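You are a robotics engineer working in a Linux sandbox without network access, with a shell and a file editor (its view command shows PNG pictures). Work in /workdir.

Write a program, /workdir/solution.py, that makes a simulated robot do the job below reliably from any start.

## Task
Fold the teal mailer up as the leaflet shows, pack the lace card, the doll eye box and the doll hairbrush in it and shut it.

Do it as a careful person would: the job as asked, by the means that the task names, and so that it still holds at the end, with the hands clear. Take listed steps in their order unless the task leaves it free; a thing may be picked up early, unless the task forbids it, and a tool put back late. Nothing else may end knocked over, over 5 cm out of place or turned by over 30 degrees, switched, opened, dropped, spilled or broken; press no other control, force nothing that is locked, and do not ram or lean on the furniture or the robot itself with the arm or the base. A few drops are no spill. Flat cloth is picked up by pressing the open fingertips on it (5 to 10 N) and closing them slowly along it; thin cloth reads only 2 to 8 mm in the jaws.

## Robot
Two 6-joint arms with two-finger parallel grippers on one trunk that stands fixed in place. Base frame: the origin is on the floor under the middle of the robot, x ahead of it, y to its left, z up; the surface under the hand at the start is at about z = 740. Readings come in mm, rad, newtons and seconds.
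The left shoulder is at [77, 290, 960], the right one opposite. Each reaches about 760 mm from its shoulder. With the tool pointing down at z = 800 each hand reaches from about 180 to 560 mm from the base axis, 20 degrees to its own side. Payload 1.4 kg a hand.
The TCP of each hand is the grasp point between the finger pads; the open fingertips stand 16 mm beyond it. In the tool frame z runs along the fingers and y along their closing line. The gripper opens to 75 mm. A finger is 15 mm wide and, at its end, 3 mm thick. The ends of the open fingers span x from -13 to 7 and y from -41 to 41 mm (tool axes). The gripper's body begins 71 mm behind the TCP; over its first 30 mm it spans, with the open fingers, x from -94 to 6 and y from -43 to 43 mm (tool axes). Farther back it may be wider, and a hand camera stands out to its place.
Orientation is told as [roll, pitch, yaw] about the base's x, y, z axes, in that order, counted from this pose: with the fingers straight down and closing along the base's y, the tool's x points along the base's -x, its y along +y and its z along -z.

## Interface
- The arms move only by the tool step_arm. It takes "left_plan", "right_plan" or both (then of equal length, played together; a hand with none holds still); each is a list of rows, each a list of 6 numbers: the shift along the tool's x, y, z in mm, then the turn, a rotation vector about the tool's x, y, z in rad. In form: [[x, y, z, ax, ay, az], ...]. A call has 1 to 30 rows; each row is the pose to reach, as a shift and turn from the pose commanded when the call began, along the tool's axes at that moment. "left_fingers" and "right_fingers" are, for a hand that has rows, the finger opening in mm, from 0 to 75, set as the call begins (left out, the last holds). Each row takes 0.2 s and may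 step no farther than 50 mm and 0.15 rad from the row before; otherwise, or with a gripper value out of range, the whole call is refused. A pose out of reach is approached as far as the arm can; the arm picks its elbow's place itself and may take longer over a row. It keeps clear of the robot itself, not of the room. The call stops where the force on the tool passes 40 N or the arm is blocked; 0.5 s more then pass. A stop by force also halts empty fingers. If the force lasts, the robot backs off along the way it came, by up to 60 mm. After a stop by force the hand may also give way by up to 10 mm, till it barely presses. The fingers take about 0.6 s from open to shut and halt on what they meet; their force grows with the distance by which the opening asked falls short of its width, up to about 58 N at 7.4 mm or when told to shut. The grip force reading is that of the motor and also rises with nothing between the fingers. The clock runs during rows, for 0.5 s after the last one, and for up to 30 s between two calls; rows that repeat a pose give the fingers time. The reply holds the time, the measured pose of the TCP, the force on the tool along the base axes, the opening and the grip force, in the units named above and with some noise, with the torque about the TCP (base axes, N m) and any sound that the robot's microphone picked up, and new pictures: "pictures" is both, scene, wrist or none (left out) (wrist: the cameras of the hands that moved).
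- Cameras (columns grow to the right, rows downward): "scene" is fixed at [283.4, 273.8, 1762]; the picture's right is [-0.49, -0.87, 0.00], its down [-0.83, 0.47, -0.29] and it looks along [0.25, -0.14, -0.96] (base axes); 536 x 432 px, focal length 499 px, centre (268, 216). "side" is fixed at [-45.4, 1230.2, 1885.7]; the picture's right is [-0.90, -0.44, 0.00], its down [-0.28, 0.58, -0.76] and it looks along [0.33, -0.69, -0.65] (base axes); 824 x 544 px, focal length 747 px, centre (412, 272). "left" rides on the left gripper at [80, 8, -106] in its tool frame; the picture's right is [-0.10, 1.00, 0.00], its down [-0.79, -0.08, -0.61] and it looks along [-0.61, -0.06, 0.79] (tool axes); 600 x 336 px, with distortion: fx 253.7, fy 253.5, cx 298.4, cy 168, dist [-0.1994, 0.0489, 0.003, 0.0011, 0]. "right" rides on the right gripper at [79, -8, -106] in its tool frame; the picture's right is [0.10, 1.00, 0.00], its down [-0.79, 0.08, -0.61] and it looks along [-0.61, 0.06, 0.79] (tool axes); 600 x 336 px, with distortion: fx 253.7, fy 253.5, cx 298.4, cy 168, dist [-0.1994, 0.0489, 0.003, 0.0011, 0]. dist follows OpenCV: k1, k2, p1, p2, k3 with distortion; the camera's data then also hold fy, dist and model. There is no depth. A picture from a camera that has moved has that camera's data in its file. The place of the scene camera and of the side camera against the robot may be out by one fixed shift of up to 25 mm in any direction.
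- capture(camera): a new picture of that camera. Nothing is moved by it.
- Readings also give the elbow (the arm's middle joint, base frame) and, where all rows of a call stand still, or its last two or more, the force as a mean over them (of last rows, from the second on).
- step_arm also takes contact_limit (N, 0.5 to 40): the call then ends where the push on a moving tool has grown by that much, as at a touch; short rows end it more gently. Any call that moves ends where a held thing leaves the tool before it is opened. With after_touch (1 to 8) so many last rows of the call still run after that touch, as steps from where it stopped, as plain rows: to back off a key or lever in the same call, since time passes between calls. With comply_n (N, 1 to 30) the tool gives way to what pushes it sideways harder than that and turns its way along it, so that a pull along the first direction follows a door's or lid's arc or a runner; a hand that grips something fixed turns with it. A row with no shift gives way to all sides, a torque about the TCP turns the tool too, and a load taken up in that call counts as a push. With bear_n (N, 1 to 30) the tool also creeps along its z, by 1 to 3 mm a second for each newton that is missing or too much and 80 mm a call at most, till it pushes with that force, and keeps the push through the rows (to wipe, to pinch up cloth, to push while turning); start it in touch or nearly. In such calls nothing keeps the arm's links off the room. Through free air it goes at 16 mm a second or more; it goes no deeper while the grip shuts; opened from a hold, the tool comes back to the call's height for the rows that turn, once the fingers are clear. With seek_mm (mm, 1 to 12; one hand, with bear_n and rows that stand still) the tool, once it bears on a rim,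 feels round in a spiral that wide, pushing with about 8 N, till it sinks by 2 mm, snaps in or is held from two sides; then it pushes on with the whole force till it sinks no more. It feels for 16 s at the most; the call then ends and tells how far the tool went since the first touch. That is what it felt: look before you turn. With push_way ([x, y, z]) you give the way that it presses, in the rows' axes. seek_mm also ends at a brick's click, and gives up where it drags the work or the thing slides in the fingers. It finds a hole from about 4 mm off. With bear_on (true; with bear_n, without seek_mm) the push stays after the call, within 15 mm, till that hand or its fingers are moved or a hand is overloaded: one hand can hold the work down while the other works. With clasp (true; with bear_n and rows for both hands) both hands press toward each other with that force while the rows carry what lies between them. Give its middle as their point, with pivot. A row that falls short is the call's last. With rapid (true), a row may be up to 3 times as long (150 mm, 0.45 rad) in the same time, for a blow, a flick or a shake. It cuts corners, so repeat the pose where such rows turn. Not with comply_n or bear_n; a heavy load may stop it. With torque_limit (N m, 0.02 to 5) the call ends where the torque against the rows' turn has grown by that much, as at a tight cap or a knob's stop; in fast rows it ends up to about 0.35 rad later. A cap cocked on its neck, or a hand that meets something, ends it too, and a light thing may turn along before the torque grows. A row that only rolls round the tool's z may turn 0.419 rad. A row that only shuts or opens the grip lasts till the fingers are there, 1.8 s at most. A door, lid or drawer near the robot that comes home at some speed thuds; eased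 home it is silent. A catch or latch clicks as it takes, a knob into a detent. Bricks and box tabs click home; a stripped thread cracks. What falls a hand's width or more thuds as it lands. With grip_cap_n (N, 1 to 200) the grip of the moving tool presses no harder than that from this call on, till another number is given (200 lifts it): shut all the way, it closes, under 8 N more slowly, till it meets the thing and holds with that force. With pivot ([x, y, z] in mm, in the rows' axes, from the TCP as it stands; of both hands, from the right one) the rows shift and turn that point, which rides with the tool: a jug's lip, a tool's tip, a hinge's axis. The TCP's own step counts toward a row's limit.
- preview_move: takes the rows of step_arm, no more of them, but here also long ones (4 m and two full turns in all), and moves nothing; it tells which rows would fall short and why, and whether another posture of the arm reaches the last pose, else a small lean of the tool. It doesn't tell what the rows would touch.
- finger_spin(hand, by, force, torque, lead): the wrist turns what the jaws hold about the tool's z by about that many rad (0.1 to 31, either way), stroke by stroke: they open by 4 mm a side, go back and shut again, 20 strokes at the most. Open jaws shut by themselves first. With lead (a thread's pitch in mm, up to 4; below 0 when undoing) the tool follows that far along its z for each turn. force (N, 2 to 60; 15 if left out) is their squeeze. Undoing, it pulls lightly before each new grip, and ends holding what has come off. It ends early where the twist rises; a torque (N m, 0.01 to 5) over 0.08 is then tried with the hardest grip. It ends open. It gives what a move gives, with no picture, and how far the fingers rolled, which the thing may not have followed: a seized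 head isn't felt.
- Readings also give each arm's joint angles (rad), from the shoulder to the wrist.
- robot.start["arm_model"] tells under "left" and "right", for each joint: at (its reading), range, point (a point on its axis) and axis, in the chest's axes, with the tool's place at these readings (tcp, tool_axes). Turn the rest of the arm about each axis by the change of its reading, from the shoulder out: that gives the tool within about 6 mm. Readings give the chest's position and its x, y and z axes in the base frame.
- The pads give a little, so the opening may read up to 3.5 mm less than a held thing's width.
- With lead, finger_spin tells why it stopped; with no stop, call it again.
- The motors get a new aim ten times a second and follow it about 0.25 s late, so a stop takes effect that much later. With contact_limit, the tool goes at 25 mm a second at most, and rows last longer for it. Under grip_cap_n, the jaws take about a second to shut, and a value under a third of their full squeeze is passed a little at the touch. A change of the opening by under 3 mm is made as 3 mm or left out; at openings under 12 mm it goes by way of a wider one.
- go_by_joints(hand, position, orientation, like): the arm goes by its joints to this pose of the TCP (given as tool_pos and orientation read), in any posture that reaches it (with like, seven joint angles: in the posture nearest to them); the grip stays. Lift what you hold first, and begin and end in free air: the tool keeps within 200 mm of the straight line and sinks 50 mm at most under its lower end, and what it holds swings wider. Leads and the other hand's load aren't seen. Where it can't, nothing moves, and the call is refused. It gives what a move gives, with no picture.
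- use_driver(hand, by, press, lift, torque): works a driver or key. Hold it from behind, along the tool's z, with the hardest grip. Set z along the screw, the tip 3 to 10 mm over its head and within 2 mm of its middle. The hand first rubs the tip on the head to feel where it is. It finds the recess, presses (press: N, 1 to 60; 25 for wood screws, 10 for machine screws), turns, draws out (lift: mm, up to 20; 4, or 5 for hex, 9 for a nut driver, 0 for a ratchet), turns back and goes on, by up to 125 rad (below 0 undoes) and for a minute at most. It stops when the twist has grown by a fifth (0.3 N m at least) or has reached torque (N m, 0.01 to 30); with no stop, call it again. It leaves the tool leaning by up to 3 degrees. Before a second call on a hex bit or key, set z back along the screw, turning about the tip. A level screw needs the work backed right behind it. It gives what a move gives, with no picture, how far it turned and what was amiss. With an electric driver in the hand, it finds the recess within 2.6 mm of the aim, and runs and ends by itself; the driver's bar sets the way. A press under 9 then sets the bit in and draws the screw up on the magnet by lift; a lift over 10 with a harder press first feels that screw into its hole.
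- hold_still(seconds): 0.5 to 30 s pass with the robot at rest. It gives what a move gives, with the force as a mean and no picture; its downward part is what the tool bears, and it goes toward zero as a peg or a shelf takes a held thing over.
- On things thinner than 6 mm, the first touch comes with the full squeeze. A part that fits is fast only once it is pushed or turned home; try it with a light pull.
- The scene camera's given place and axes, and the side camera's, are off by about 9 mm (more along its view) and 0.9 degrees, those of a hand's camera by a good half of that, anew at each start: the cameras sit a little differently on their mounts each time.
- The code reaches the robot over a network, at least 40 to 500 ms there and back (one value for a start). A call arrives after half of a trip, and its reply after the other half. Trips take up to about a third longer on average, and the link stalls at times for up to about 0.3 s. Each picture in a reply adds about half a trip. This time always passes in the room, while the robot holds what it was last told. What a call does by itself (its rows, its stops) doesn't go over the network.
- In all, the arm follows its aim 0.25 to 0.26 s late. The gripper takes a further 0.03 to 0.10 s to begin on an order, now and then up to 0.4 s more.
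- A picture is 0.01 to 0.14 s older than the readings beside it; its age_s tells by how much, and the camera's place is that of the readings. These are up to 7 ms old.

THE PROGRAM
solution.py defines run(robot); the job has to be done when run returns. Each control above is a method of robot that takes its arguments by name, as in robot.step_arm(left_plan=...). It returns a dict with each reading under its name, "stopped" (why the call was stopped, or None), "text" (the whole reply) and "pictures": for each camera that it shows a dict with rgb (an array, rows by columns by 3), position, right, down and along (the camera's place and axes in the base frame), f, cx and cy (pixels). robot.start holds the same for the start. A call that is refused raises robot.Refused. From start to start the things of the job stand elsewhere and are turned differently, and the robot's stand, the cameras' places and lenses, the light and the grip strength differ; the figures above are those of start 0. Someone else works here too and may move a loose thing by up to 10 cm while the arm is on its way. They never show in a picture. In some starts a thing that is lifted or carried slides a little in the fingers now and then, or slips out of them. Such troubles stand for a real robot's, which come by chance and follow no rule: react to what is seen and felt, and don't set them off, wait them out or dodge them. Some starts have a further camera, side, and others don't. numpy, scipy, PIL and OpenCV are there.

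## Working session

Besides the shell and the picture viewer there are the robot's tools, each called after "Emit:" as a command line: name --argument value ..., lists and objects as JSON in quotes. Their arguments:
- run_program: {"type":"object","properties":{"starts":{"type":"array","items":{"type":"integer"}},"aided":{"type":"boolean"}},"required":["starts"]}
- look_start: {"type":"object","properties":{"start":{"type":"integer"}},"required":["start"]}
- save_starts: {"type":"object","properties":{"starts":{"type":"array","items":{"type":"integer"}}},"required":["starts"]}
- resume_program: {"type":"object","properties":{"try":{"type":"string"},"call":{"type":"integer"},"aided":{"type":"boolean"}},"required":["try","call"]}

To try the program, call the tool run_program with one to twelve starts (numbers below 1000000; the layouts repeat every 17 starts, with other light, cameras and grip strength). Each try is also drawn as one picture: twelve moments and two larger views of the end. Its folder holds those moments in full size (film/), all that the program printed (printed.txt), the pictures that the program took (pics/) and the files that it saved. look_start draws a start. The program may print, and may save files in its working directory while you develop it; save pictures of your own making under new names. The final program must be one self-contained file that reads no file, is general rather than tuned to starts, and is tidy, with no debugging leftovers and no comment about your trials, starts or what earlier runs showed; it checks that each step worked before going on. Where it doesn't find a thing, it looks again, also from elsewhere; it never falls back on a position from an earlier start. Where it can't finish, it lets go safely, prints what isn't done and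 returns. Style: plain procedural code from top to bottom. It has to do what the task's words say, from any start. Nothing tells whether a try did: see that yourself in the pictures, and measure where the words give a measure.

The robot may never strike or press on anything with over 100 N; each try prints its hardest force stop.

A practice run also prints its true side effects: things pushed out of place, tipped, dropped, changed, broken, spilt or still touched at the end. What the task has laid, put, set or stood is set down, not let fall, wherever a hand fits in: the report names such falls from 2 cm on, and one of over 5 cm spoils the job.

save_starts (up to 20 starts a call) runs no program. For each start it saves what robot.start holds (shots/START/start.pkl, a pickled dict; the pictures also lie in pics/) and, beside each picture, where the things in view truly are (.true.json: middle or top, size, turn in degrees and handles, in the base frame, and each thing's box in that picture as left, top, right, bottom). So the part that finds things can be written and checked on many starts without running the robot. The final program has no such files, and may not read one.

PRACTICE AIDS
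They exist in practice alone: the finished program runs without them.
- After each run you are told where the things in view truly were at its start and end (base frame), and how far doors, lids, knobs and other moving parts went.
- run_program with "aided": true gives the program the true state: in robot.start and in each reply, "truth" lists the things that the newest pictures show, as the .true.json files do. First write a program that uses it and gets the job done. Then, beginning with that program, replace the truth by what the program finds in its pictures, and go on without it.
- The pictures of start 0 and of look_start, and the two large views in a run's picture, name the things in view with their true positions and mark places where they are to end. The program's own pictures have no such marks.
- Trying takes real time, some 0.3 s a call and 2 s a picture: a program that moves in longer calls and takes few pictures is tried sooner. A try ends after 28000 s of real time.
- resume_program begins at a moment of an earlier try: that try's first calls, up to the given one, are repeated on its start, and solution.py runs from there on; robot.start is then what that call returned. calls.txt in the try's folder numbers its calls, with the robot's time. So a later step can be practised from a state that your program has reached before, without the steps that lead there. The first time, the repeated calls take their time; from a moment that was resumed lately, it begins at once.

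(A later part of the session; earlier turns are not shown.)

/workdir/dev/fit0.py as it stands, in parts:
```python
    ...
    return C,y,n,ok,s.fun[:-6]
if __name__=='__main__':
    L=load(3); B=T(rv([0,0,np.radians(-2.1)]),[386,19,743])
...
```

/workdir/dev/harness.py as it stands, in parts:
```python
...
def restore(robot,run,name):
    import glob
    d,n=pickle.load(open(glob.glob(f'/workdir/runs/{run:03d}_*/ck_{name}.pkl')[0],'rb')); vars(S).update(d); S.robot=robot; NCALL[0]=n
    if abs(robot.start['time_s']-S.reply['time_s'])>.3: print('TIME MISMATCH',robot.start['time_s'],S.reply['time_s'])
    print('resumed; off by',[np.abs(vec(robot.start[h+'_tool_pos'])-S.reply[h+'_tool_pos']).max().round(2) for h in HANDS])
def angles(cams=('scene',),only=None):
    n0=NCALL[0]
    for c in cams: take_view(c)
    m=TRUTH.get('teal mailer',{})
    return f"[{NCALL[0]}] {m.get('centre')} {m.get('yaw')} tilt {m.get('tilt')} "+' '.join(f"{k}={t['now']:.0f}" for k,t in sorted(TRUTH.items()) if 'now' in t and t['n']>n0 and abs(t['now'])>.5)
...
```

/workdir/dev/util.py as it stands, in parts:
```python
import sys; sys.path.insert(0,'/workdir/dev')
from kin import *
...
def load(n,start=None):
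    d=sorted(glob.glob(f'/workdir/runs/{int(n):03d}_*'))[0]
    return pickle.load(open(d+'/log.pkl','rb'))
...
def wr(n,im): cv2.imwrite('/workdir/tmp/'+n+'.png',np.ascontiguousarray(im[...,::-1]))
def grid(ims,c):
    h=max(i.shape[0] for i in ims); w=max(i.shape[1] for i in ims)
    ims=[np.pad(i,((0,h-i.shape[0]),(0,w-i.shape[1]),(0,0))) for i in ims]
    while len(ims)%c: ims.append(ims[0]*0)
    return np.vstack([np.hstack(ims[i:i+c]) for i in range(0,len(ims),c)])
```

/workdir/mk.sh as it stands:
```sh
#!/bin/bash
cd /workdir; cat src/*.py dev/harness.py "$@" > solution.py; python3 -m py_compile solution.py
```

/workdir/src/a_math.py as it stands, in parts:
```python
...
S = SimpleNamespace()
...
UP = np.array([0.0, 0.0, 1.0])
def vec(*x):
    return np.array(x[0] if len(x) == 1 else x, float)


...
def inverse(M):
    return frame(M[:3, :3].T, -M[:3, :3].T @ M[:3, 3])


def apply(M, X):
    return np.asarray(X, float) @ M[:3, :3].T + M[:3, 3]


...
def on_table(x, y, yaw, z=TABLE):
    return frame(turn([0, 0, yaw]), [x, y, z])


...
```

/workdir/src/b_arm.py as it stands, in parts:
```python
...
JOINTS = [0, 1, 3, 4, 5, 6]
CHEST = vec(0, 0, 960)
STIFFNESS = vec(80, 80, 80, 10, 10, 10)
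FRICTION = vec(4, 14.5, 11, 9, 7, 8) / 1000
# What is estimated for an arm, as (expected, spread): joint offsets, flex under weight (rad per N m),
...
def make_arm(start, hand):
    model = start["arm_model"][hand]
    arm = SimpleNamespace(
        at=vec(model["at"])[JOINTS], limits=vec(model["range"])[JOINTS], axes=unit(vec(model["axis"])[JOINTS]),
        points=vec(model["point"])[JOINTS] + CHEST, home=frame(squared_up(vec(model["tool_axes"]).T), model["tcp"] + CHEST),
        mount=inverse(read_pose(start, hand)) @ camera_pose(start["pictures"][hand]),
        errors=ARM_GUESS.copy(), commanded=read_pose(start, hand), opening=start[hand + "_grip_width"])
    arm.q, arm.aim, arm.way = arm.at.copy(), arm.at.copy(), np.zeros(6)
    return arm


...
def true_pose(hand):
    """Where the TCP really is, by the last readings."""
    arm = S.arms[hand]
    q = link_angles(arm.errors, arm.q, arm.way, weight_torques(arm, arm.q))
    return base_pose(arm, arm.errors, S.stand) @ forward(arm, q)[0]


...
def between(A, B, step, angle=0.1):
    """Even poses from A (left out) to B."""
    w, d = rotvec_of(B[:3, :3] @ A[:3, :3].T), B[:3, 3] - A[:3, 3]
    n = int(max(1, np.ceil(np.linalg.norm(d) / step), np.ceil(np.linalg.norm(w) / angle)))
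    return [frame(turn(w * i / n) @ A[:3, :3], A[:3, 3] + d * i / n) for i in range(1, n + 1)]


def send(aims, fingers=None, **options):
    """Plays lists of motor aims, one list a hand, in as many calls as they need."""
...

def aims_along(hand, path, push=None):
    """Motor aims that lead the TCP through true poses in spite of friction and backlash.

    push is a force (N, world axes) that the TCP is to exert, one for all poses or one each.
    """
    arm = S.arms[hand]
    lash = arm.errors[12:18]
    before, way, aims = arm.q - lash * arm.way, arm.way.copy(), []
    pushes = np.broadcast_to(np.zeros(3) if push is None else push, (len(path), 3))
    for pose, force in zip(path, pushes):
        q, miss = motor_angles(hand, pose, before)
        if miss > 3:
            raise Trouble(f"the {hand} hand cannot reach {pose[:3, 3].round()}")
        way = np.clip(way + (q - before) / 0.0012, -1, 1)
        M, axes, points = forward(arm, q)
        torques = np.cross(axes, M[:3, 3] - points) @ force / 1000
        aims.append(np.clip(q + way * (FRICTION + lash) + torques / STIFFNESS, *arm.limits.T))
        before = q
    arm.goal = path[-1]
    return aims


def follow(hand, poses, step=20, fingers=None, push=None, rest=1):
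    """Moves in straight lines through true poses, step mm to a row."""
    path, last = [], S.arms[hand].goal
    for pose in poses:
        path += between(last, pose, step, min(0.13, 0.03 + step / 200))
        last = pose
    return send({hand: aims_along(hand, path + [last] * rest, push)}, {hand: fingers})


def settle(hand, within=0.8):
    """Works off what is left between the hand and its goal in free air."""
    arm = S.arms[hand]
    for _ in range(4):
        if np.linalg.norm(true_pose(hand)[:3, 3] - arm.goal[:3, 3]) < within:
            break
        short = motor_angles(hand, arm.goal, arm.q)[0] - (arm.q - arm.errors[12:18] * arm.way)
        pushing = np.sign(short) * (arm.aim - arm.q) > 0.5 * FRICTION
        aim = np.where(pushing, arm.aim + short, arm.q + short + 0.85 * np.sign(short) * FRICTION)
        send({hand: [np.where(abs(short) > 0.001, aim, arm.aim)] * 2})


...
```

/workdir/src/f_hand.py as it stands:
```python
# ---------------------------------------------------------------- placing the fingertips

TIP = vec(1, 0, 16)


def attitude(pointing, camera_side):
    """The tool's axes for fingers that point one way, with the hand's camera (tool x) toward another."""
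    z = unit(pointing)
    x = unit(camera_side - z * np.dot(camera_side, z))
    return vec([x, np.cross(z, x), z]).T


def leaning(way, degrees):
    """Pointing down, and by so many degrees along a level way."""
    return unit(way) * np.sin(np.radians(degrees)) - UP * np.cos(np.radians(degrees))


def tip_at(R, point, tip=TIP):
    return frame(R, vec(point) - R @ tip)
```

```bash
cd /workdir; ls runs; head -40 runs/005*/printed.txt
```

```text
002_start5
003_start5
004_start5
005_start5
resumed; off by [np.float64(0.3), np.float64(0.2)]
[1. 0. 0.] 0 above [-1.7 -0.4 -0.4] [-0.6, 0.3, -1.5]
   F 2 [-0.8 -0.4 -0.1] [2.4, -0.5, 6.3] [0.06, -0.06, -0.05] [ -5.1  23.1  14.7 -18.7  -2.8   1.3] [   0.  -353.4 -162.5   42.7   -2.     0.5]
   F 5 [-0.8 -0.4 -0.6] [0.4, -0.9, 8.8] [0.04, 0.0, 0.01] [ -4.   39.9  21.3 -35.2  -4.1  -8. ] [   0.  -353.3 -162.2   42.8   -2.3    0.7]
   F 10 [-1.  -0.2 -1. ] [4.4, -0.4, 15.0] [0.04, -0.04, -0.03] [ -4.3  61.   31.6 -55.6   6.2  -6.9] [   0.  -353.1 -161.8   43.    -1.6    0.5]
   F 2 [-0.8 -0.3 -0.2] [2.9, -0.9, 6.2] [0.06, 0.01, 0.04] [ -4.9  28.4  14.  -22.3   4.6  -7.8] [   0.  -353.4 -162.5   42.5   -1.6    0.5]
[1. 0. 0.] 30 above [0.3 0.2 0.5] [-1.9, -0.8, -1.2]
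   F 2 [-5.7  1.1  2.2] [-2.3, 0.9, 10.0] [0.0, 0.17, -0.04] [  3.4  38.5  14.3 -21.4  -0.7   4.5] [   0.  -400.  -252.8  -88.6   -4.6    1. ]
   F 5 [-6.   0.8  1.7] [-7.7, -1.0, 12.2] [0.04, -0.02, 0.07] [  1.7  57.9   4.9  -3.9 -10.8  -6.5] [   0.  -399.7 -252.1  -88.1   -4.9    1. ]
   F 10 [-6.4  1.   0.9] [-5.7, 0.3, 16.8] [0.07, 0.06, -0.02] [ 1.5 81.1 25.9 38.6 -9.   6.9] [   0.  -398.8 -250.9  -87.4   -4.9    1. ]
   F 2 [-5.7  0.5  2.3] [-7.4, -0.1, 11.5] [0.06, -0.01, -0.01] [  1.5  44.8  -3.7 -29.8 -12.    8.3] [   0.  -400.2 -253.1  -88.6   -5.1    1.1]
[1. 0. 0.] 55 above [-0.6 -0.3 -0.2] [-2.3, 0.9, 2.7]
STOPPED 104 stopped in row 3 (left hand): the force on the tool passed its limit at 40 N (the readings are from after the stop); the commanded pose is now the measured one
   F 2 [-3.2  1.5  5.5] [2.8, -1.3, -0.2] [0.02, 0.0, 0.05] [0. 0. 0. 0. 0. 0.] [   0.  -482.  -303.3 -185.1   -6.2    1.7]
   F 5 [-3.6 -0.2  2.6] [-13.4, 0.5, 18.2] [0.02, 0.19, 0.07] [ 4.3 72.6  1.5 35.7  1.6 -5.4] [   0.  -481.1 -300.8 -184.2   -6.1    1.5]
   F 10 [-4.6  0.4  1.2] [-13.8, 0.0, 23.4] [0.06, 0.13, -0.06] [  3.8  99.4  16.3 127.2   9.1   8. ] [   0.  -480.  -299.2 -183.9   -5.6    1.5]
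   F 2 [-3.6 -0.4  3.3] [-13.4, 1.4, 16.1] [0.02, 0.24, 0.0] [  2.2  55.5 -14.5  -3.8  -7.6   6. ] [   0.  -481.4 -301.3 -185.7   -6.     1.7]
[-1. -0. -0.] 30 above [ 0.3  0.  -0.8] [-4.6, -0.6, 1.5]
   F 2 [ 1.2 -0.1  3.8] [-4.0, -1.1, 5.2] [-0.01, -0.08, -0.08] [ -3.   25.9   0.7 -54.6  -1.4   6.8] [   0.  -252.6  -29.3  166.8    2.    -0.2]
   F 5 [2.  0.  2.5] [1.9, 0.2, 9.9] [0.0, -0.01, -0.08] [ -4.5  40.1  20.  -99.5   1.3   4.8] [   0.  -253.3  -30.   165.8    2.2   -0.5]
   F 10 [2.9 0.  1.5] [4.8, -1.2, 14.0] [0.07, 0.0, -0.01] [  -3.7   55.3   22.7 -173.6   -5.3   -9.1] [   0.  -254.2  -30.7  165.     1.8   -0.3]
   F 2 [1.1 0.4 3.9] [4.1, 0.3, 6.6] [0.08, 0.06, 0.03] [ -1.5  31.6  18.8 -58.4  -1.3  -3.8] [   0.  -252.4  -29.2  166.8    2.1   -0.1]
[0. 1. 0.] 30 above [-1.5 -0.1 -0.7] [2.5, -0.3, -1.1]
   F 2 [-3.2 -0.4  1.4] [-2.4, -0.2, 5.5] [-0.04, -0.07, -0.06] [ -3.5  28.5   9.9 -32.   -5.8   1.8] [   0.  -341.3 -134.6   66.8   76.9  -21.8]
   F 5 [-2.9 -0.5  1. ] [-4.7, -0.4, 7.7] [-0.02, -0.04, 0.04] [ -3.3  38.7   3.6 -64.8 -20.7   3.2] [   0.  -341.6 -133.6   68.3   77.   -21.8]
   F 10 [-3.3 -1.6 -0.3] [2.2, -2.5, 13.3] [0.0, 0.01, -0.04] [ -5.7  56.4  37.  -97.3 -54.4  21.8] [   0.  -341.2 -132.6   69.    76.3  -21.7]
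   F 2 [-2.7 -0.5  1.8] [3.0, -2.5, 3.3] [0.0, 0.06, 0.02] [ -7.1   7.4  21.9 -48.3  -6.4  -2.8] [   0.  -341.5 -133.6   68.5   78.1  -22. ]
[0. 1. 0.] 55 above [-0.8 -0.1 -0.4] [0.8, -1.4, -1.5]
   F 2 [ 0.  -0.4  2.4] [-3.8, -0.4, 5.9] [-0.04, -0.07, 0.05] [ -2.8  27.2  -4.4 -39.9  -9.    0.3] [   0.  -329.3  -91.   106.5  121.9  -36.4]
   F 5 [ 0.3 -1.1  0.8] [-0.5, -1.2, 7.6] [0.02, 0.01, 0.01] [ -5.9  39.9  14.4 -63.9 -56.4  21.2] [   0.  -328.7  -89.8  105.9  123.5  -36.7]
   F 10 [-0.1 -1.5 -0.9] [-5.0, -0.1, 13.1] [0.15, -0.17, 0.02] [  -9.2   60.    -3.5 -109.7 -120.6   26.9] [   0.  -328.7  -89.7  105.7  122.9  -36.5]
   F 2 [-0.3 -0.5  2. ] [-5.0, -0.3, 5.1] [0.06, -0.06, 0.01] [ -9.4  28.2 -10.4 -32.7 -39.4  15.5] [   0.  -328.2  -89.4  106.7  123.5  -36.8]
[-0. -1. -0.] 45 above [-0.   0.3  0.1] [2.0, 0.4, -1.3]
   F 2 [-0.2  3.1  2. ] [-4.5, -1.4, 5.4] [0.04, -0.13, -0.04] [  5.7  30.   -3.  -37.1  12.3  -2.3] [   0.  -336.3 -105.9  100.4 -106.1   31.7]
   F 5 [0.4 3.2 1.1] [-0.9, 2.3, 9.8] [0.01, -0.04, -0.03] [  6.2  47.2  18.9 -63.1  26.3  -5.3] [   0.  -336.8 -106.3   99.6 -106.4   31.7]
   F 10 [ 0.   4.4 -0.6] [1.9, 2.9, 12.3] [-0.07, 0.08, 0.01] [  11.9   63.6   24.1 -107.5   81.   -27.3] [   0.  -336.1 -105.    99.9 -107.    31.9]
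   F 2 [0.  2.5 2.2] [0.3, 2.3, 6.1] [0.01, 0.01, 0.0] [ 12.9  30.5  10.6 -38.2  15.1  -3.8] [   0.  -335.4 -104.4  100.8 -108.9   32.3]
real 33 cpu 1
```

```bash
cd /workdir; python3 - <<'E'
import re
p='src/b_arm.py'; s=open(p).read()
s=s.replace('''def aims_along(hand, path, push=None):
    """Motor aims that lead the TCP through true poses in spite of friction and backlash.

    push is a force (N, world axes) that the TCP is to exert, one for all poses or one each.
    """''','''def aims_along(hand, path, pushes):
    """Motor aims that lead the TCP through true poses in spite of friction and backlash, exerting these forces."""''')
s=s.replace('''    pushes = np.broadcast_to(np.zeros(3) if push is None else push, (len(path), 3))
''','')
s=s.replace('''        torques = np.cross(axes, M[:3, 3] - points) @ force / 1000
''','''        torques = np.cross(axes, apply(M, TIP) - points) @ force / 1000
''')
s=s.replace("    arm.goal = path[-1]\n","    arm.goal, arm.push = path[-1], pushes[-1]\n")
a=s.index('def follow('); b=s.index('def settle(')
s=s[:a]+'''def rows_to(hand, poses, step, push):
    """Poses and forces, row by row, of straight lines through poses; push (N) is one force for all or one for each."""
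    arm, path, pushes = S.arms[hand], [], []
    last, last_force = arm.goal, arm.push
    for pose, force in zip(poses, np.broadcast_to(np.zeros(3) if push is None else push, (len(poses), 3))):
        leg = between(last, pose, step, min(0.13, 0.03 + step / 200))
        leg += [pose] * (int(np.linalg.norm(force - last_force) / 2) - len(leg))
        path += leg
        pushes += list(np.linspace(last_force, force, len(leg) + 1)[1:])
        last, last_force = pose, force
    return path, pushes


def follow(hand, poses, step=20, fingers=None, push=None, rest=1):
    """Moves in straight lines through true poses, step mm to a row."""
    path, pushes = rows_to(hand, poses, step, push)
    return send({hand: aims_along(hand, path + path[-1:] * rest, pushes + pushes[-1:] * rest)}, {hand: fingers})


'''+s[b:]
s=s.replace("arm.q, arm.aim, arm.way = arm.at.copy(), arm.at.copy(), np.zeros(6)","arm.q, arm.aim, arm.way, arm.push = arm.at.copy(), arm.at.copy(), np.zeros(6), np.zeros(3)")
s=s.replace("CHEST = vec(0, 0, 960)\n","CHEST = vec(0, 0, 960)\nTIP = vec(-0.7, 0, 16)\n")
open(p,'w').write(s)
p='src/f_hand.py'; s=open(p).read(); s=s.replace("TIP = vec(1, 0, 16)\n\n\n",""); open(p,'w').write(s)
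p='dev/harness.py'; s=open(p).read(); s=s.replace("S.robot=robot; NCALL[0]=n\n","S.robot=robot; NCALL[0]=n\n    for a in S.arms.values(): a.push=getattr(a,'push',np.zeros(3))\n"); open(p,'w').write(s)
E
cat > dev/e4.py <<'E'
def main(robot):
    restore(robot,4,'cal')
    B=on_table(*S.mailer.place); U,V=B[:3,0],B[:3,1]; W=lambda *p:apply(B,p)
    R=attitude(-UP,-U)
    follow('right',[tip_at(R,W(0,-60,60))],step=40,fingers=0); follow('right',[tip_at(R,W(0,-60,6))],step=10); follow('right',[tip_at(R,W(0,-60,2))],step=2); follow('right',[tip_at(R,W(0,-60,2))],push=-10*UP)
    h='left'
    for u,v,hinge,phi,w in [(0,248.2,98,40,14),(92,151.5,94.5,0,0),(-92,151.5,94.5,12,0),(205,150,87,25,14)]:
        R=attitude(leaning(-V,phi),-U); c=vec(-.7,w/2 if w else -3.3,16); hz=(3.3 if w else 6.6)*np.sin(np.radians(phi))
        follow(h,[tip_at(R,W(u,v+10,80),c)],step=40,fingers=w); follow(h,[tip_at(R,W(u,v+10,8),c)],step=15); settle(h)
        follow(h,[tip_at(R,W(u,v+8,hz),c)],step=2,push=-.5*UP)
        rep=lambda s:print(s,apply(inverse(B)@true_pose(h),c),S.reply[h+'_contact_force'],angles((h,)))
        rep('down')
        follow(h,[tip_at(R,W(u,v,hz),c)]*2,step=2,push=[-.5*UP,-4*V-.5*UP]); rep('edge')
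        L=v-hinge; a0=0
        for a1 in (8,20,35,50):
            aa=np.radians(np.linspace(a0,a1,6)[1:]); a0=a1
            follow(h,[tip_at(R,W(u,hinge+L*np.cos(a),hz+L*np.sin(a)),c) for a in aa],step=3,push=[-4*(V*np.cos(a)+UP*np.sin(a))+.5*UP for a in aa]); rep(a1)
        G=S.arms[h].goal.copy(); G[:3,3]+=V*20+UP*10; follow(h,[G],step=5); G=G.copy(); G[:3,3]+=V*30+UP*40; follow(h,[G]); rep('free')
E
./mk.sh dev/e4.py
```

```text
(no output)
```

Emit:
resume_program --try "004_start5" --call 81 --aided true

```text
start 5: the program crashed; ended at 209 s after 67 calls; force stops 0; side effects: mailer is still touched; picture: runs/006_start5/film.png
truly, at the start (base frame, mm): teal mailer middle [386.0, 19.0, 741.0], turned -92.0 degrees; lace card middle [515.0, -240.0, 748.0], turned 31.0 degrees; teal mailer inside top [390.0, 19.0, 743.0], turned -92.0 degrees; doll eye box middle [673.0, -175.0, 748.0], turned -64.0 degrees; doll hairbrush middle [595.0, -211.0, 748.0], turned -94.0 degrees; teal mailer front wall middle [288.0, 23.0, 741.0], turned to 0.0 degrees (shut 90.0, open 0.0); teal mailer left front ear middle [293.0, 145.0, 741.0], turned to -0.0 degrees (shut 90.0, open 0.0); teal mailer right front ear middle [285.0, -100.0, 741.0], turned to -0.0 degrees (shut 90.0, open 0.0); teal mailer left outer wall middle [391.0, 154.0, 741.0], turned to 0.0 degrees (shut 90.0, open 0.0); teal mailer right outer wall middle [381.0, -116.0, 741.0], turned to -0.0 degrees (shut 90.0, open 0.0); teal mailer left wall top middle [392.0, 194.0, 741.0], turned to 0.0 degrees (shut 90.0, open 0.0); pinned hair strip middle [335.0, -358.0, 756.0], turned 180.0 degrees; teal mailer back wall middle [484.0, 15.0, 741.0], turned to -0.0 degrees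 (shut 90.0, open 0.0); pinned hair strip middle [335.0, -646.0, 756.0], turned 0.0 degrees; teal mailer right wall top middle [379.0, -156.0, 741.0], turned to 0.0 degrees (shut 90.0, open 0.0); teal mailer left inner wall middle [393.0, 233.0, 741.0], turned to 0.0 degrees (shut 90.0, open 0.0)
truly, at the end (base frame, mm): teal mailer middle [386.0, 18.0, 741.0], turned -92.0 degrees; lace card middle [515.0, -240.0, 748.0], turned 31.0 degrees; teal mailer inside top [390.0, 18.0, 743.0], turned -92.0 degrees; doll eye box middle [673.0, -175.0, 748.0], turned -64.0 degrees; doll hairbrush middle [595.0, -211.0, 748.0], turned -94.0 degrees; teal mailer right outer wall middle [381.0, -116.0, 741.0], turned to 0.0 degrees (shut 90.0, open 0.0); teal mailer front wall middle [288.0, 22.0, 741.0], turned to 0.0 degrees (shut 90.0, open 0.0); teal mailer right front ear middle [284.0, -100.0, 742.0], turned to 0.0 degrees (shut 90.0, open 0.0); teal mailer right wall top middle [379.0, -156.0, 742.0], turned to -0.0 degrees (shut 90.0, open 0.0); teal mailer right back ear middle [478.0, -108.0, 742.0], turned to 0.0 degrees (shut 90.0, open 0.0); teal mailer back wall middle [484.0, 14.0, 741.0], turned to 0.0 degrees (shut 90.0, open 0.0); teal mailer left front ear middle [295.0, 145.0, 742.0], turned to 0.7 degrees (shut 90.0, open 0.0); teal mailer left wall top middle [393.0, 193.0, 742.0], turned to -0.0 degrees (shut 90.0, open 0.0); teal mailer left inner wall middle [395.0, 232.0, 741.0], turned to 0.0 degrees (shut 90.0, open 0.0); teal mailer left outer wall middle [392.0, 153.0, 741.0], turned to 0.0 degrees (shut 90.0, open 0.0); teal mailer right inner wall middle [377.0, -195.0, 742.0], turned to -0.0 degrees (shut 90.0, open 0.0)
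truly, parts that move: teal mailer front wall turns from 90 (shut) to 0 (open) degrees: 0 at the start, 0 to 0 on the way, 0 at the end; teal mailer left front ear turns from 90 (shut) to 0 (open) degrees: -0 at the start, -0 to 0.7 on the way, 0.7 at the end; teal mailer right front ear turns from 90 (shut) to 0 (open) degrees: -0 at the start, -0 to -0 on the way, 0 at the end; teal mailer left outer wall turns from 90 (shut) to 0 (open) degrees: 0 at the start, 0 to 0 on the way, 0 at the end; teal mailer right outer wall turns from 90 (shut) to 0 (open) degrees: -0 at the start, -0 to -0 on the way, 0 at the end; teal mailer left wall top turns from 90 (shut) to 0 (open) degrees: 0 at the start, 0 to 0 on the way, -0 at the end; teal mailer back wall turns from 90 (shut) to 0 (open) degrees: -0 at the start, -0 to -0 on the way, 0 at the end; teal mailer right wall top turns from 90 (shut) to 0 (open) degrees: 0 at the start, 0 to 0 on the way, -0 at the end
 [386.0, 19.0, 741.0] -92.0 tilt 0 
50 [ -1.4 187.5 115.8] [0.5, 1.5, -1.3] [103] [386.0, 19.0, 741.0] -92.0 tilt 0 
free [ -0.1 244.3 168.6] [-0.6, 0.1, -2.8] [106] [386.0, 19.0, 741.0] -92.0 tilt 0 
down [ 90.8 160.6  -0.4] [1.2, -0.4, 2.5] [114] [386.0, 19.0, 741.0] -92.0 tilt 0 
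edge [ 90.2 148.7  -0. ] [-1.0, 4.3, 1.0] [116] [386.0, 19.0, 741.0] -92.0 tilt 0 
8 [ 90.5 148.    7. ] [1.8, 2.2, -0.7] [118] [386.0, 19.0, 741.0] -92.0 tilt 0 left back ear=7
20 [ 91.  145.4  17.6] [0.9, 3.1, -1.5] [120] [386.0, 18.0, 741.0] -92.0 tilt 0 left back ear=18
35 [ 92.3 124.5  27.6] [0.4, 0.3, -2.3] [122] [386.0, 18.0, 741.0] -92.0 tilt 0 left back ear=2
50 [ 91.3 117.2  38. ] [-0.5, 0.6, -1.4] [124] [386.0, 18.0, 741.0] -92.0 tilt 0 left back ear=2
free [ 91.9 181.5  92.9] [-0.2, -0.4, -1.5] [127] [386.0, 18.0, 741.0] -92.0 tilt 0 left back ear=2
down [-91.5 159.5   1.5] [0.8, 2.1, 4.3] [135] [386.0, 18.0, 741.0] -92.0 tilt 0 
edge [-90.3 149.1   1.6] [-1.5, 5.9, 2.2] [137] [386.0, 18.0, 741.0] -92.0 tilt 0 
8 [-86.7 138.2  14.1] [1.1, 0.7, -2.3] [139] [386.0, 18.0, 741.0] -92.0 tilt 0 left front ear=1
20 [-86.  133.9  24.3] [0.5, 0.7, -3.0] [141] [386.0, 18.0, 741.0] -92.0 tilt 0 left front ear=1
35 [-88.6 129.7  36. ] [-0.2, 0.2, -1.8] [143] [386.0, 18.0, 741.0] -92.0 tilt 0 left front ear=1
50 [-89.6 122.6  45.2] [-0.2, 1.1, -1.7] [145] [386.0, 18.0, 741.0] -92.0 tilt 0 left front ear=1
free [-92.  180.5  96.7] [-1.8, -0.6, -2.1] [148] [386.0, 18.0, 741.0] -92.0 tilt 0 left front ear=1
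real 63 cpu 1
Traceback (most recent call last):
  File "solution.py", line 706, in run
    try: main(robot)
         ~~~~^^^^^^^
  File "solution.py", line 716, in main
    follow(h,[tip_at(R,W(u,v+10,80),c)],step=40,fingers=w); follow(h,[tip_at(R,W(u,v+10,8),c)],step=15); settle(h)
    ~~~~~~^^^^^^^^^^^^^^^^^^^^^^^^^^^^^^^^^^^^^^^^^^^^^^^^
  File "solution.py", line 263, in follow
    return send({hand: aims_along(hand, path + path[-1:] * rest, pushes + pushes[-1:] * rest)}, {hand: fingers})
                       ~~~~~~~~~~^^^^^^^^^^^^^^^^^^^^^^^^^^^^^^^^^^^^^^^^^^^^^^^^^^^^^^^^^^^^
  File "solution.py", line 237, in aims_along
    raise Trouble(f"the {hand} hand cannot reach {pose[:3, 3].round()}")
<run_path>.Trouble: the left hand cannot reach [554. 181. 839.]
```

```bash
cd /workdir; head -8 runs/006*/printed.txt; cat > dev/show.py <<'E'
import sys; sys.path.insert(0,'/workdir/dev')
from util import *
def views(n):
    d=sorted(glob.glob(f'/workdir/runs/{int(n):03d}_*'))[0]; return d
if __name__=='__main__':
    # show.py run cols scale crop(x0,y0,x1,y1|-) names...
    d=views(sys.argv[1]); cols=int(sys.argv[2]); sc=float(sys.argv[3]); crop=sys.argv[4]; ims=[]
    fs=sorted(glob.glob(d+'/pics/*.png'),key=lambda f:int(os.path.basename(f).split('_')[0]))
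    for a in sys.argv[5:]:
        if a[0].isdigit() and '-' in a:
            r=a.split(':'); lo,hi=map(int,r[0].split('-')); sel=[f for f in fs if lo<=int(os.path.basename(f).split('_')[0])<=hi and (len(r)<2 or r[1] in os.path.basename(f))]
        elif a[0].isdigit(): sel=[f for f in fs if int(os.path.basename(f).split('_')[0])==int(a)]
        else: sel=[f for f in fs if a in os.path.basename(f)]
        for f in sel:
            im=cv2.imread(f)[...,::-1]
            if 'left' in f or 'right' in f: im=im[::-1,::-1]
            if crop!='-': x0,y0,x1,y1=map(int,crop.split(',')); im=im[y0:y1,x0:x1]
            im=cv2.resize(im,None,fx=sc,fy=sc,interpolation=cv2.INTER_CUBIC if sc>1 else cv2.INTER_AREA); im=(255*(im/255)**.8).astype(np.uint8)
            cv2.putText(im,os.path.basename(f)[:-4],(3,14),0,.5,(255,255,0),1); ims.append(im)
    wr('a',grid(ims,cols))
E
ls runs/006*/pics | head -20; python3 dev/show.py 6 3 2.2 200,110,440,270 93 95 97 114 116 120 135 137 139
```

```text
resumed; off by [np.float64(0.3), np.float64(0.2)]
down [ -0.1 257.9   2.6] [0.8, 1.0, 5.3] [93] [386.0, 19.0, 741.0] -92.0 tilt 0 
edge [ -1.6 246.7   2.6] [0.6, 4.9, -0.6] [95] [386.0, 19.0, 741.0] -92.0 tilt 0 
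8 [ -3.4 232.2  28.2] [-0.3, -0.1, -1.4] [97] [386.0, 19.0, 741.0] -92.0 tilt 0 
20 [ -5.8 225.7  57.4] [2.5, 1.7, -1.3] [99] [386.0, 19.0, 741.0] -92.0 tilt 0 
35 [ -1.6 210.6  90. ] [-1.8, 0.2, -1.6] [101] [386.0, 19.0, 741.0] -92.0 tilt 0 
50 [ -1.4 187.5 115.8] [0.5, 1.5, -1.3] [103] [386.0, 19.0, 741.0] -92.0 tilt 0 
free [ -0.1 244.3 168.6] [-0.6, 0.1, -2.8] [106] [386.0, 19.0, 741.0] -92.0 tilt 0 
115_left.json
115_left.png
117_left.json
117_left.png
120_left.json
120_left.png
122_left.json
122_left.png
125_left.json
125_left.png
127_left.json
127_left.png
130_left.json
130_left.png
139_left.json
139_left.png
142_left.json
142_left.png
144_left.json
144_left.png
```

```bash
cd /workdir; cat > dev/show.py <<'E'
import sys; sys.path.insert(0,'/workdir/dev')
from util import *
if __name__=='__main__':
    # show.py run cols scale crop(x0,y0,x1,y1|-) n | lo-hi[:cam] ...
    V=load(sys.argv[1])['views']; cols=int(sys.argv[2]); sc=float(sys.argv[3]); crop=sys.argv[4]; ims=[]
    for a in sys.argv[5:]:
        r=a.split(':'); lo,hi=map(int,(r[0].split('-')*2)[:2])
        for v in V:
            if lo<=v.n<=hi and (len(r)<2 or v.name in r[1]):
                im=v.picture['rgb']
                if v.name in('left','right'): im=im[::-1,::-1]
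                if crop!='-': x0,y0,x1,y1=map(int,crop.split(',')); im=im[y0:y1,x0:x1]
                im=cv2.resize(im,None,fx=sc,fy=sc,interpolation=cv2.INTER_CUBIC if sc>1 else cv2.INTER_AREA); im=(255*(im/255)**.8).astype(np.uint8)
                cv2.putText(im,f'{v.n} {v.name}',(3,14),0,.5,(255,255,0),1); ims.append(im)
    wr('a',grid(ims,cols))
E
tail -3 runs/006*/calls.txt; python3 dev/show.py 6 3 2.2 200,110,440,270 93 95 97 114 116 120 135 137 139
```

```text
146 207.5 s step_arm
147 208.9 s step_arm
148 209.0 s capture
```

View /workdir/tmp/a.png

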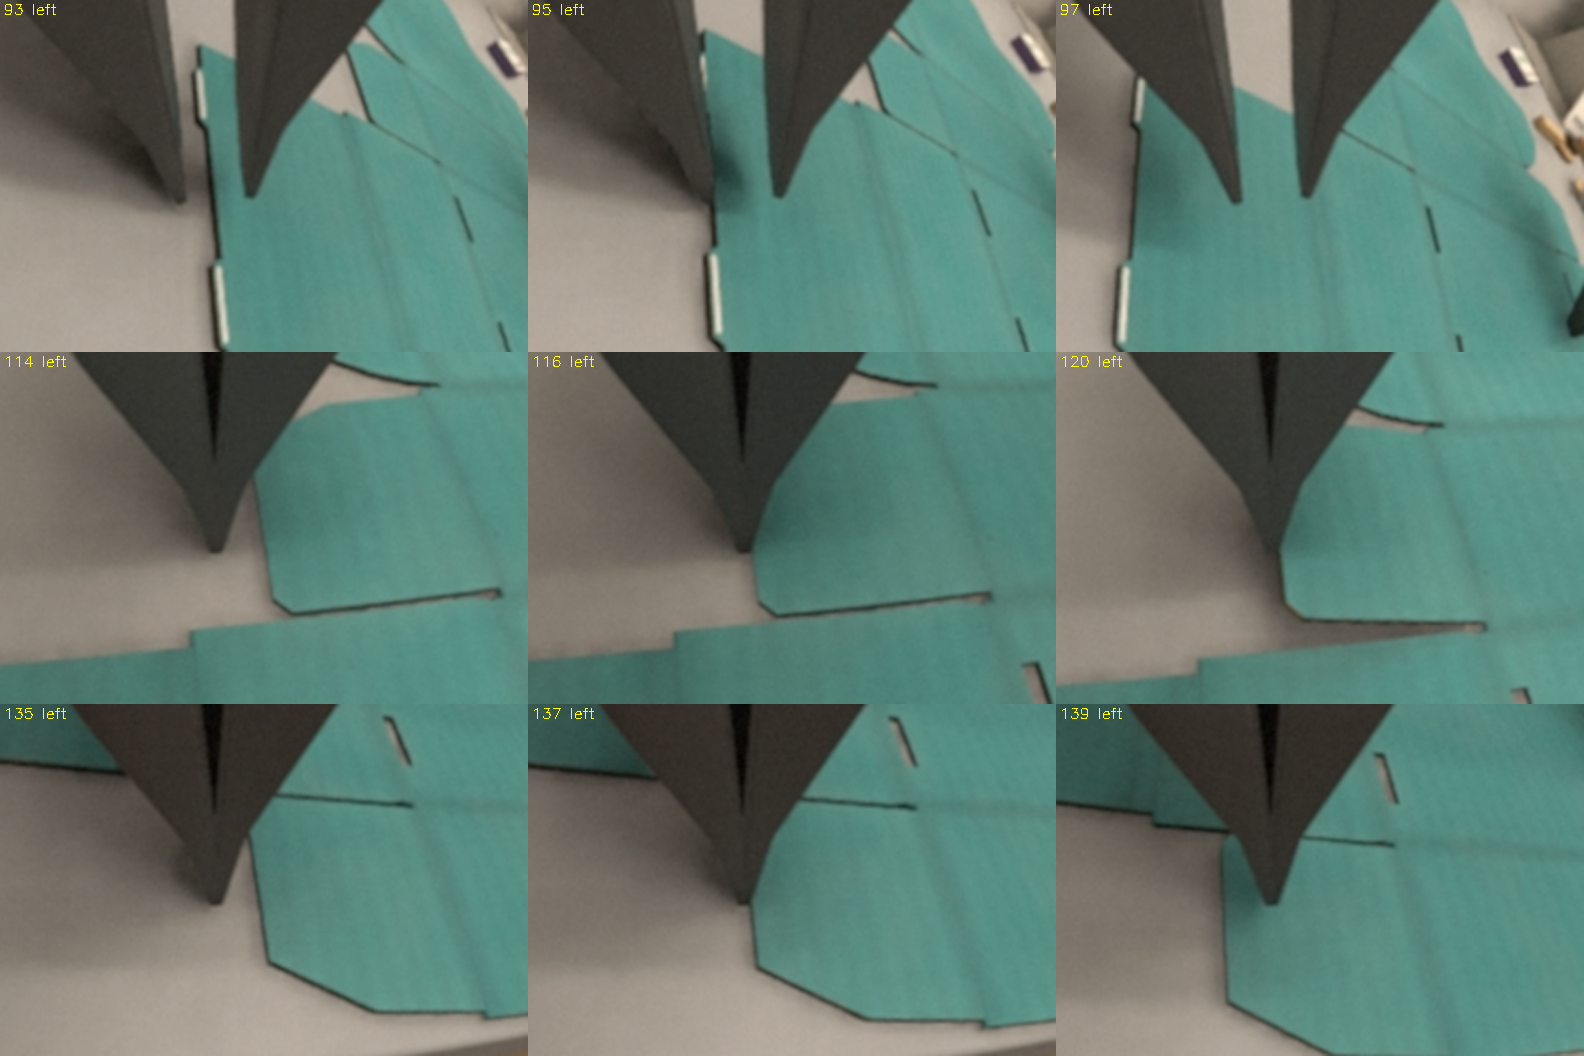

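```bash
cd /workdir; cat > dev/e4.py <<'E'
def main(robot):
    restore(robot,4,'cal')
    B=on_table(*S.mailer.place); U,V=B[:3,0],B[:3,1]; W=lambda *p:apply(B,p)
    h='left'
    for u,v,hinge,phi,w,F,amax,phi2,hu in [(0,248.2,175,0,0,8,80,0,0),(92,151.5,94.5,0,0,8,60,0,55),(-92,151.5,94.5,0,0,8,40,35,-80),(0,248.2,175,0,0,8,30,40,0)]:
        R=attitude(-UP,-U)
        follow('right',[tip_at(R,W(hu,-70,30))],step=40,fingers=0); follow('right',[tip_at(R,W(hu,-70,6))],step=10); follow('right',[tip_at(R,W(hu,-70,2))]*2,step=2,push=[0*UP,-12*UP])
        R=attitude(leaning(-V,phi),-U); c=vec(-.7,w/2 if w else -3.3,16); hz=(3.3 if w else 6.6)*np.sin(np.radians(phi))
        follow(h,[tip_at(R,W(u,v+10,80),c)],step=40,fingers=w); follow(h,[tip_at(R,W(u,v+10,8),c)],step=15); settle(h)
        follow(h,[tip_at(R,W(u,v+6,hz),c)],step=2,push=-.5*UP)
        rep=lambda s:print(s,apply(inverse(B)@true_pose(h),c),S.reply[h+'_contact_force'],angles((h,)))
        follow(h,[tip_at(R,W(u,v,hz),c)]*2,step=2,push=[-1.5*UP,-F*V-1.5*UP]); rep('edge')
        L=v-hinge
        aa=np.radians(np.linspace(0,amax,12)[1:])
        follow(h,[tip_at(attitude(leaning(-V,phi+(phi2-phi)*a/aa[-1]),-U),W(u,hinge+L*np.cos(a),hz+L*np.sin(a)),c) for a in aa],step=10,push=[-F*(V*np.cos(a)+UP*np.sin(a))+.5*UP for a in aa]); rep(amax)
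        G=S.arms[h].goal.copy(); G[:3,3]+=V*20+UP*10; follow(h,[G],step=5); G=G.copy(); G[:3,3]+=V*50+UP*20; follow(h,[G]); rep('free')
        R=attitude(-UP,-U); follow('right',[tip_at(R,W(hu,-70,30))],step=10)
E
./mk.sh dev/e4.py
```

```text
(no output)
```

Emit:
resume_program --try "004_start5" --call 81 --aided true

```text
start 5: the program ran to its end; ended at 229 s after 71 calls; force stops 0; side effects: none; picture: runs/007_start5/film.png
truly, at the start (base frame, mm): teal mailer middle [386.0, 19.0, 741.0], turned -92.0 degrees; lace card middle [515.0, -240.0, 748.0], turned 31.0 degrees; teal mailer inside top [390.0, 19.0, 743.0], turned -92.0 degrees; doll eye box middle [673.0, -175.0, 748.0], turned -64.0 degrees; doll hairbrush middle [595.0, -211.0, 748.0], turned -94.0 degrees; teal mailer front wall middle [288.0, 23.0, 741.0], turned to 0.0 degrees (shut 90.0, open 0.0); teal mailer left front ear middle [293.0, 145.0, 741.0], turned to -0.0 degrees (shut 90.0, open 0.0); teal mailer right front ear middle [285.0, -100.0, 741.0], turned to -0.0 degrees (shut 90.0, open 0.0); teal mailer left outer wall middle [391.0, 154.0, 741.0], turned to 0.0 degrees (shut 90.0, open 0.0); teal mailer right outer wall middle [381.0, -116.0, 741.0], turned to -0.0 degrees (shut 90.0, open 0.0); teal mailer left wall top middle [392.0, 194.0, 741.0], turned to 0.0 degrees (shut 90.0, open 0.0); pinned hair strip middle [335.0, -358.0, 756.0], turned 180.0 degrees; teal mailer back wall middle [484.0, 15.0, 741.0], turned to -0.0 degrees (shut 90.0, open 0.0); pinned hair strip middle [335.0, -646.0, 756.0], turned 0.0 degrees; teal mailer right wall top middle [379.0, -156.0, 741.0], turned to 0.0 degrees (shut 90.0, open 0.0); teal mailer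 left inner wall middle [393.0, 233.0, 741.0], turned to 0.0 degrees (shut 90.0, open 0.0)
truly, at the end (base frame, mm): teal mailer middle [386.0, 17.0, 741.0], turned -92.0 degrees; lace card middle [515.0, -240.0, 748.0], turned 31.0 degrees; teal mailer inside top [390.0, 17.0, 743.0], turned -92.0 degrees; doll eye box middle [673.0, -175.0, 748.0], turned -64.0 degrees; doll hairbrush middle [595.0, -211.0, 748.0], turned -94.0 degrees; teal mailer right outer wall middle [380.0, -118.0, 742.0], turned to 0.0 degrees (shut 90.0, open 0.0); teal mailer right wall top middle [378.0, -158.0, 742.0], turned to -0.0 degrees (shut 90.0, open 0.0); teal mailer right front ear middle [284.0, -102.0, 742.0], turned to 0.0 degrees (shut 90.0, open 0.0); teal mailer right back ear middle [477.0, -110.0, 742.0], turned to 0.0 degrees (shut 90.0, open 0.0); teal mailer left inner wall middle [394.0, 226.0, 761.0], turned to 24.8 degrees (shut 90.0, open 0.0); teal mailer front wall middle [288.0, 21.0, 742.0], turned to 0.1 degrees (shut 90.0, open 0.0); teal mailer back wall middle [484.0, 13.0, 742.0], turned to 0.0 degrees (shut 90.0, open 0.0); teal mailer right inner wall middle [377.0, -197.0, 742.0], turned to -0.0 degrees (shut 90.0, open 0.0); teal mailer left wall top middle [393.0, 192.0, 742.0], turned to 5.0 degrees (shut 90.0, open 0.0); teal mailer left outer wall middle [391.0, 152.0, 742.0], turned to 0.5 degrees (shut 90.0, open 0.0); teal mailer right lid wing middle [575.0, -105.0, 742.0], turned to 0.0 degrees (shut 90.0, open 0.0)
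truly, parts that move: teal mailer front wall turns from 90 (shut) to 0 (open) degrees: 0 at the start, 0 to 0.1 on the way, 0.1 at the end; teal mailer left front ear turns from 90 (shut) to 0 (open) degrees: -0 at the start, -0 to 4 on the way, 4 at the end; teal mailer right front ear turns from 90 (shut) to 0 (open) degrees: -0 at the start, -0 to -0 on the way, 0 at the end; teal mailer left outer wall turns from 90 (shut) to 0 (open) degrees: 0 at the start, 0 to 3.3 on the way, 0.5 at the end; teal mailer right outer wall turns from 90 (shut) to 0 (open) degrees: -0 at the start, -0 to -0 on the way, 0 at the end; teal mailer left wall top turns from 90 (shut) to 0 (open) degrees: 0 at the start, 0 to 14.4 on the way, 5 at the end; teal mailer back wall turns from 90 (shut) to 0 (open) degrees: -0 at the start, -0 to -0 on the way, 0 at the end; teal mailer right wall top turns from 90 (shut) to 0 (open) degrees: 0 at the start, 0 to 0 on the way, -0 at the end
resumed; off by [np.float64(0.3), np.float64(0.2)]
edge [ -1.6 244.8   0.3] [0.6, 7.2, 5.7] [93] [386.0, 19.0, 741.0] -92.0 tilt 0 
80 [ -2.4 202.   67.5] [-5.4, 5.3, 3.8] [95] [386.0, 19.0, 741.0] -92.0 tilt 0 left inner wall=53 left wall top=14
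free [  0.3 258.  103.2] [-3.1, -0.1, -1.9] [98] [386.0, 19.0, 741.0] -92.0 tilt 0 left inner wall=24 left wall top=3
edge [ 92.  146.6  -0.2] [-3.8, 9.4, 2.5] [111] [386.0, 19.0, 741.0] -92.0 tilt 0 left inner wall=24 left wall top=3
60 [ 91.8 129.2  41.9] [-5.8, 6.3, 4.5] [113] [386.0, 18.0, 741.0] -92.0 tilt 0 left back ear=48 left inner wall=24 left wall top=3
free [ 90.6 193.3  77.5] [6.3, -1.8, 0.2] [116] [386.0, 18.0, 741.0] -92.0 tilt 0 left back ear=21 left inner wall=24 left wall top=3
edge [-94.4 147.5   0.6] [-1.2, 9.4, 1.4] [129] [386.0, 18.0, 742.0] -92.0 tilt 0 left inner wall=24 left wall top=3
40 [-96.3 128.1  34.9] [0.4, -1.1, 1.8] [131] [386.0, 18.0, 742.0] -92.0 tilt 0 left front ear=4 left inner wall=24 left wall top=3
free [-92.  207.9  67.6] [-1.0, -0.8, -1.4] [134] [386.0, 18.0, 742.0] -92.0 tilt 0 left front ear=4 left inner wall=24 left wall top=3
edge [ -2.2 244.5   0.4] [0.1, 8.4, 2.6] [146] [386.0, 17.0, 741.0] -92.0 tilt 0 left front ear=4 left inner wall=24 left wall top=3
30 [ -7.1 219.4  36.5] [-2.9, -2.6, 1.6] [148] [386.0, 17.0, 741.0] -92.0 tilt 0 left front ear=4 left inner wall=30 left outer wall=3 left wall top=7
free [ -0.2 307.5  66.9] [-6.4, -2.8, 0.2] [151] [386.0, 17.0, 741.0] -92.0 tilt 0 left inner wall=25 left outer wall=1 left wall top=5
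real 69 cpu 1
```

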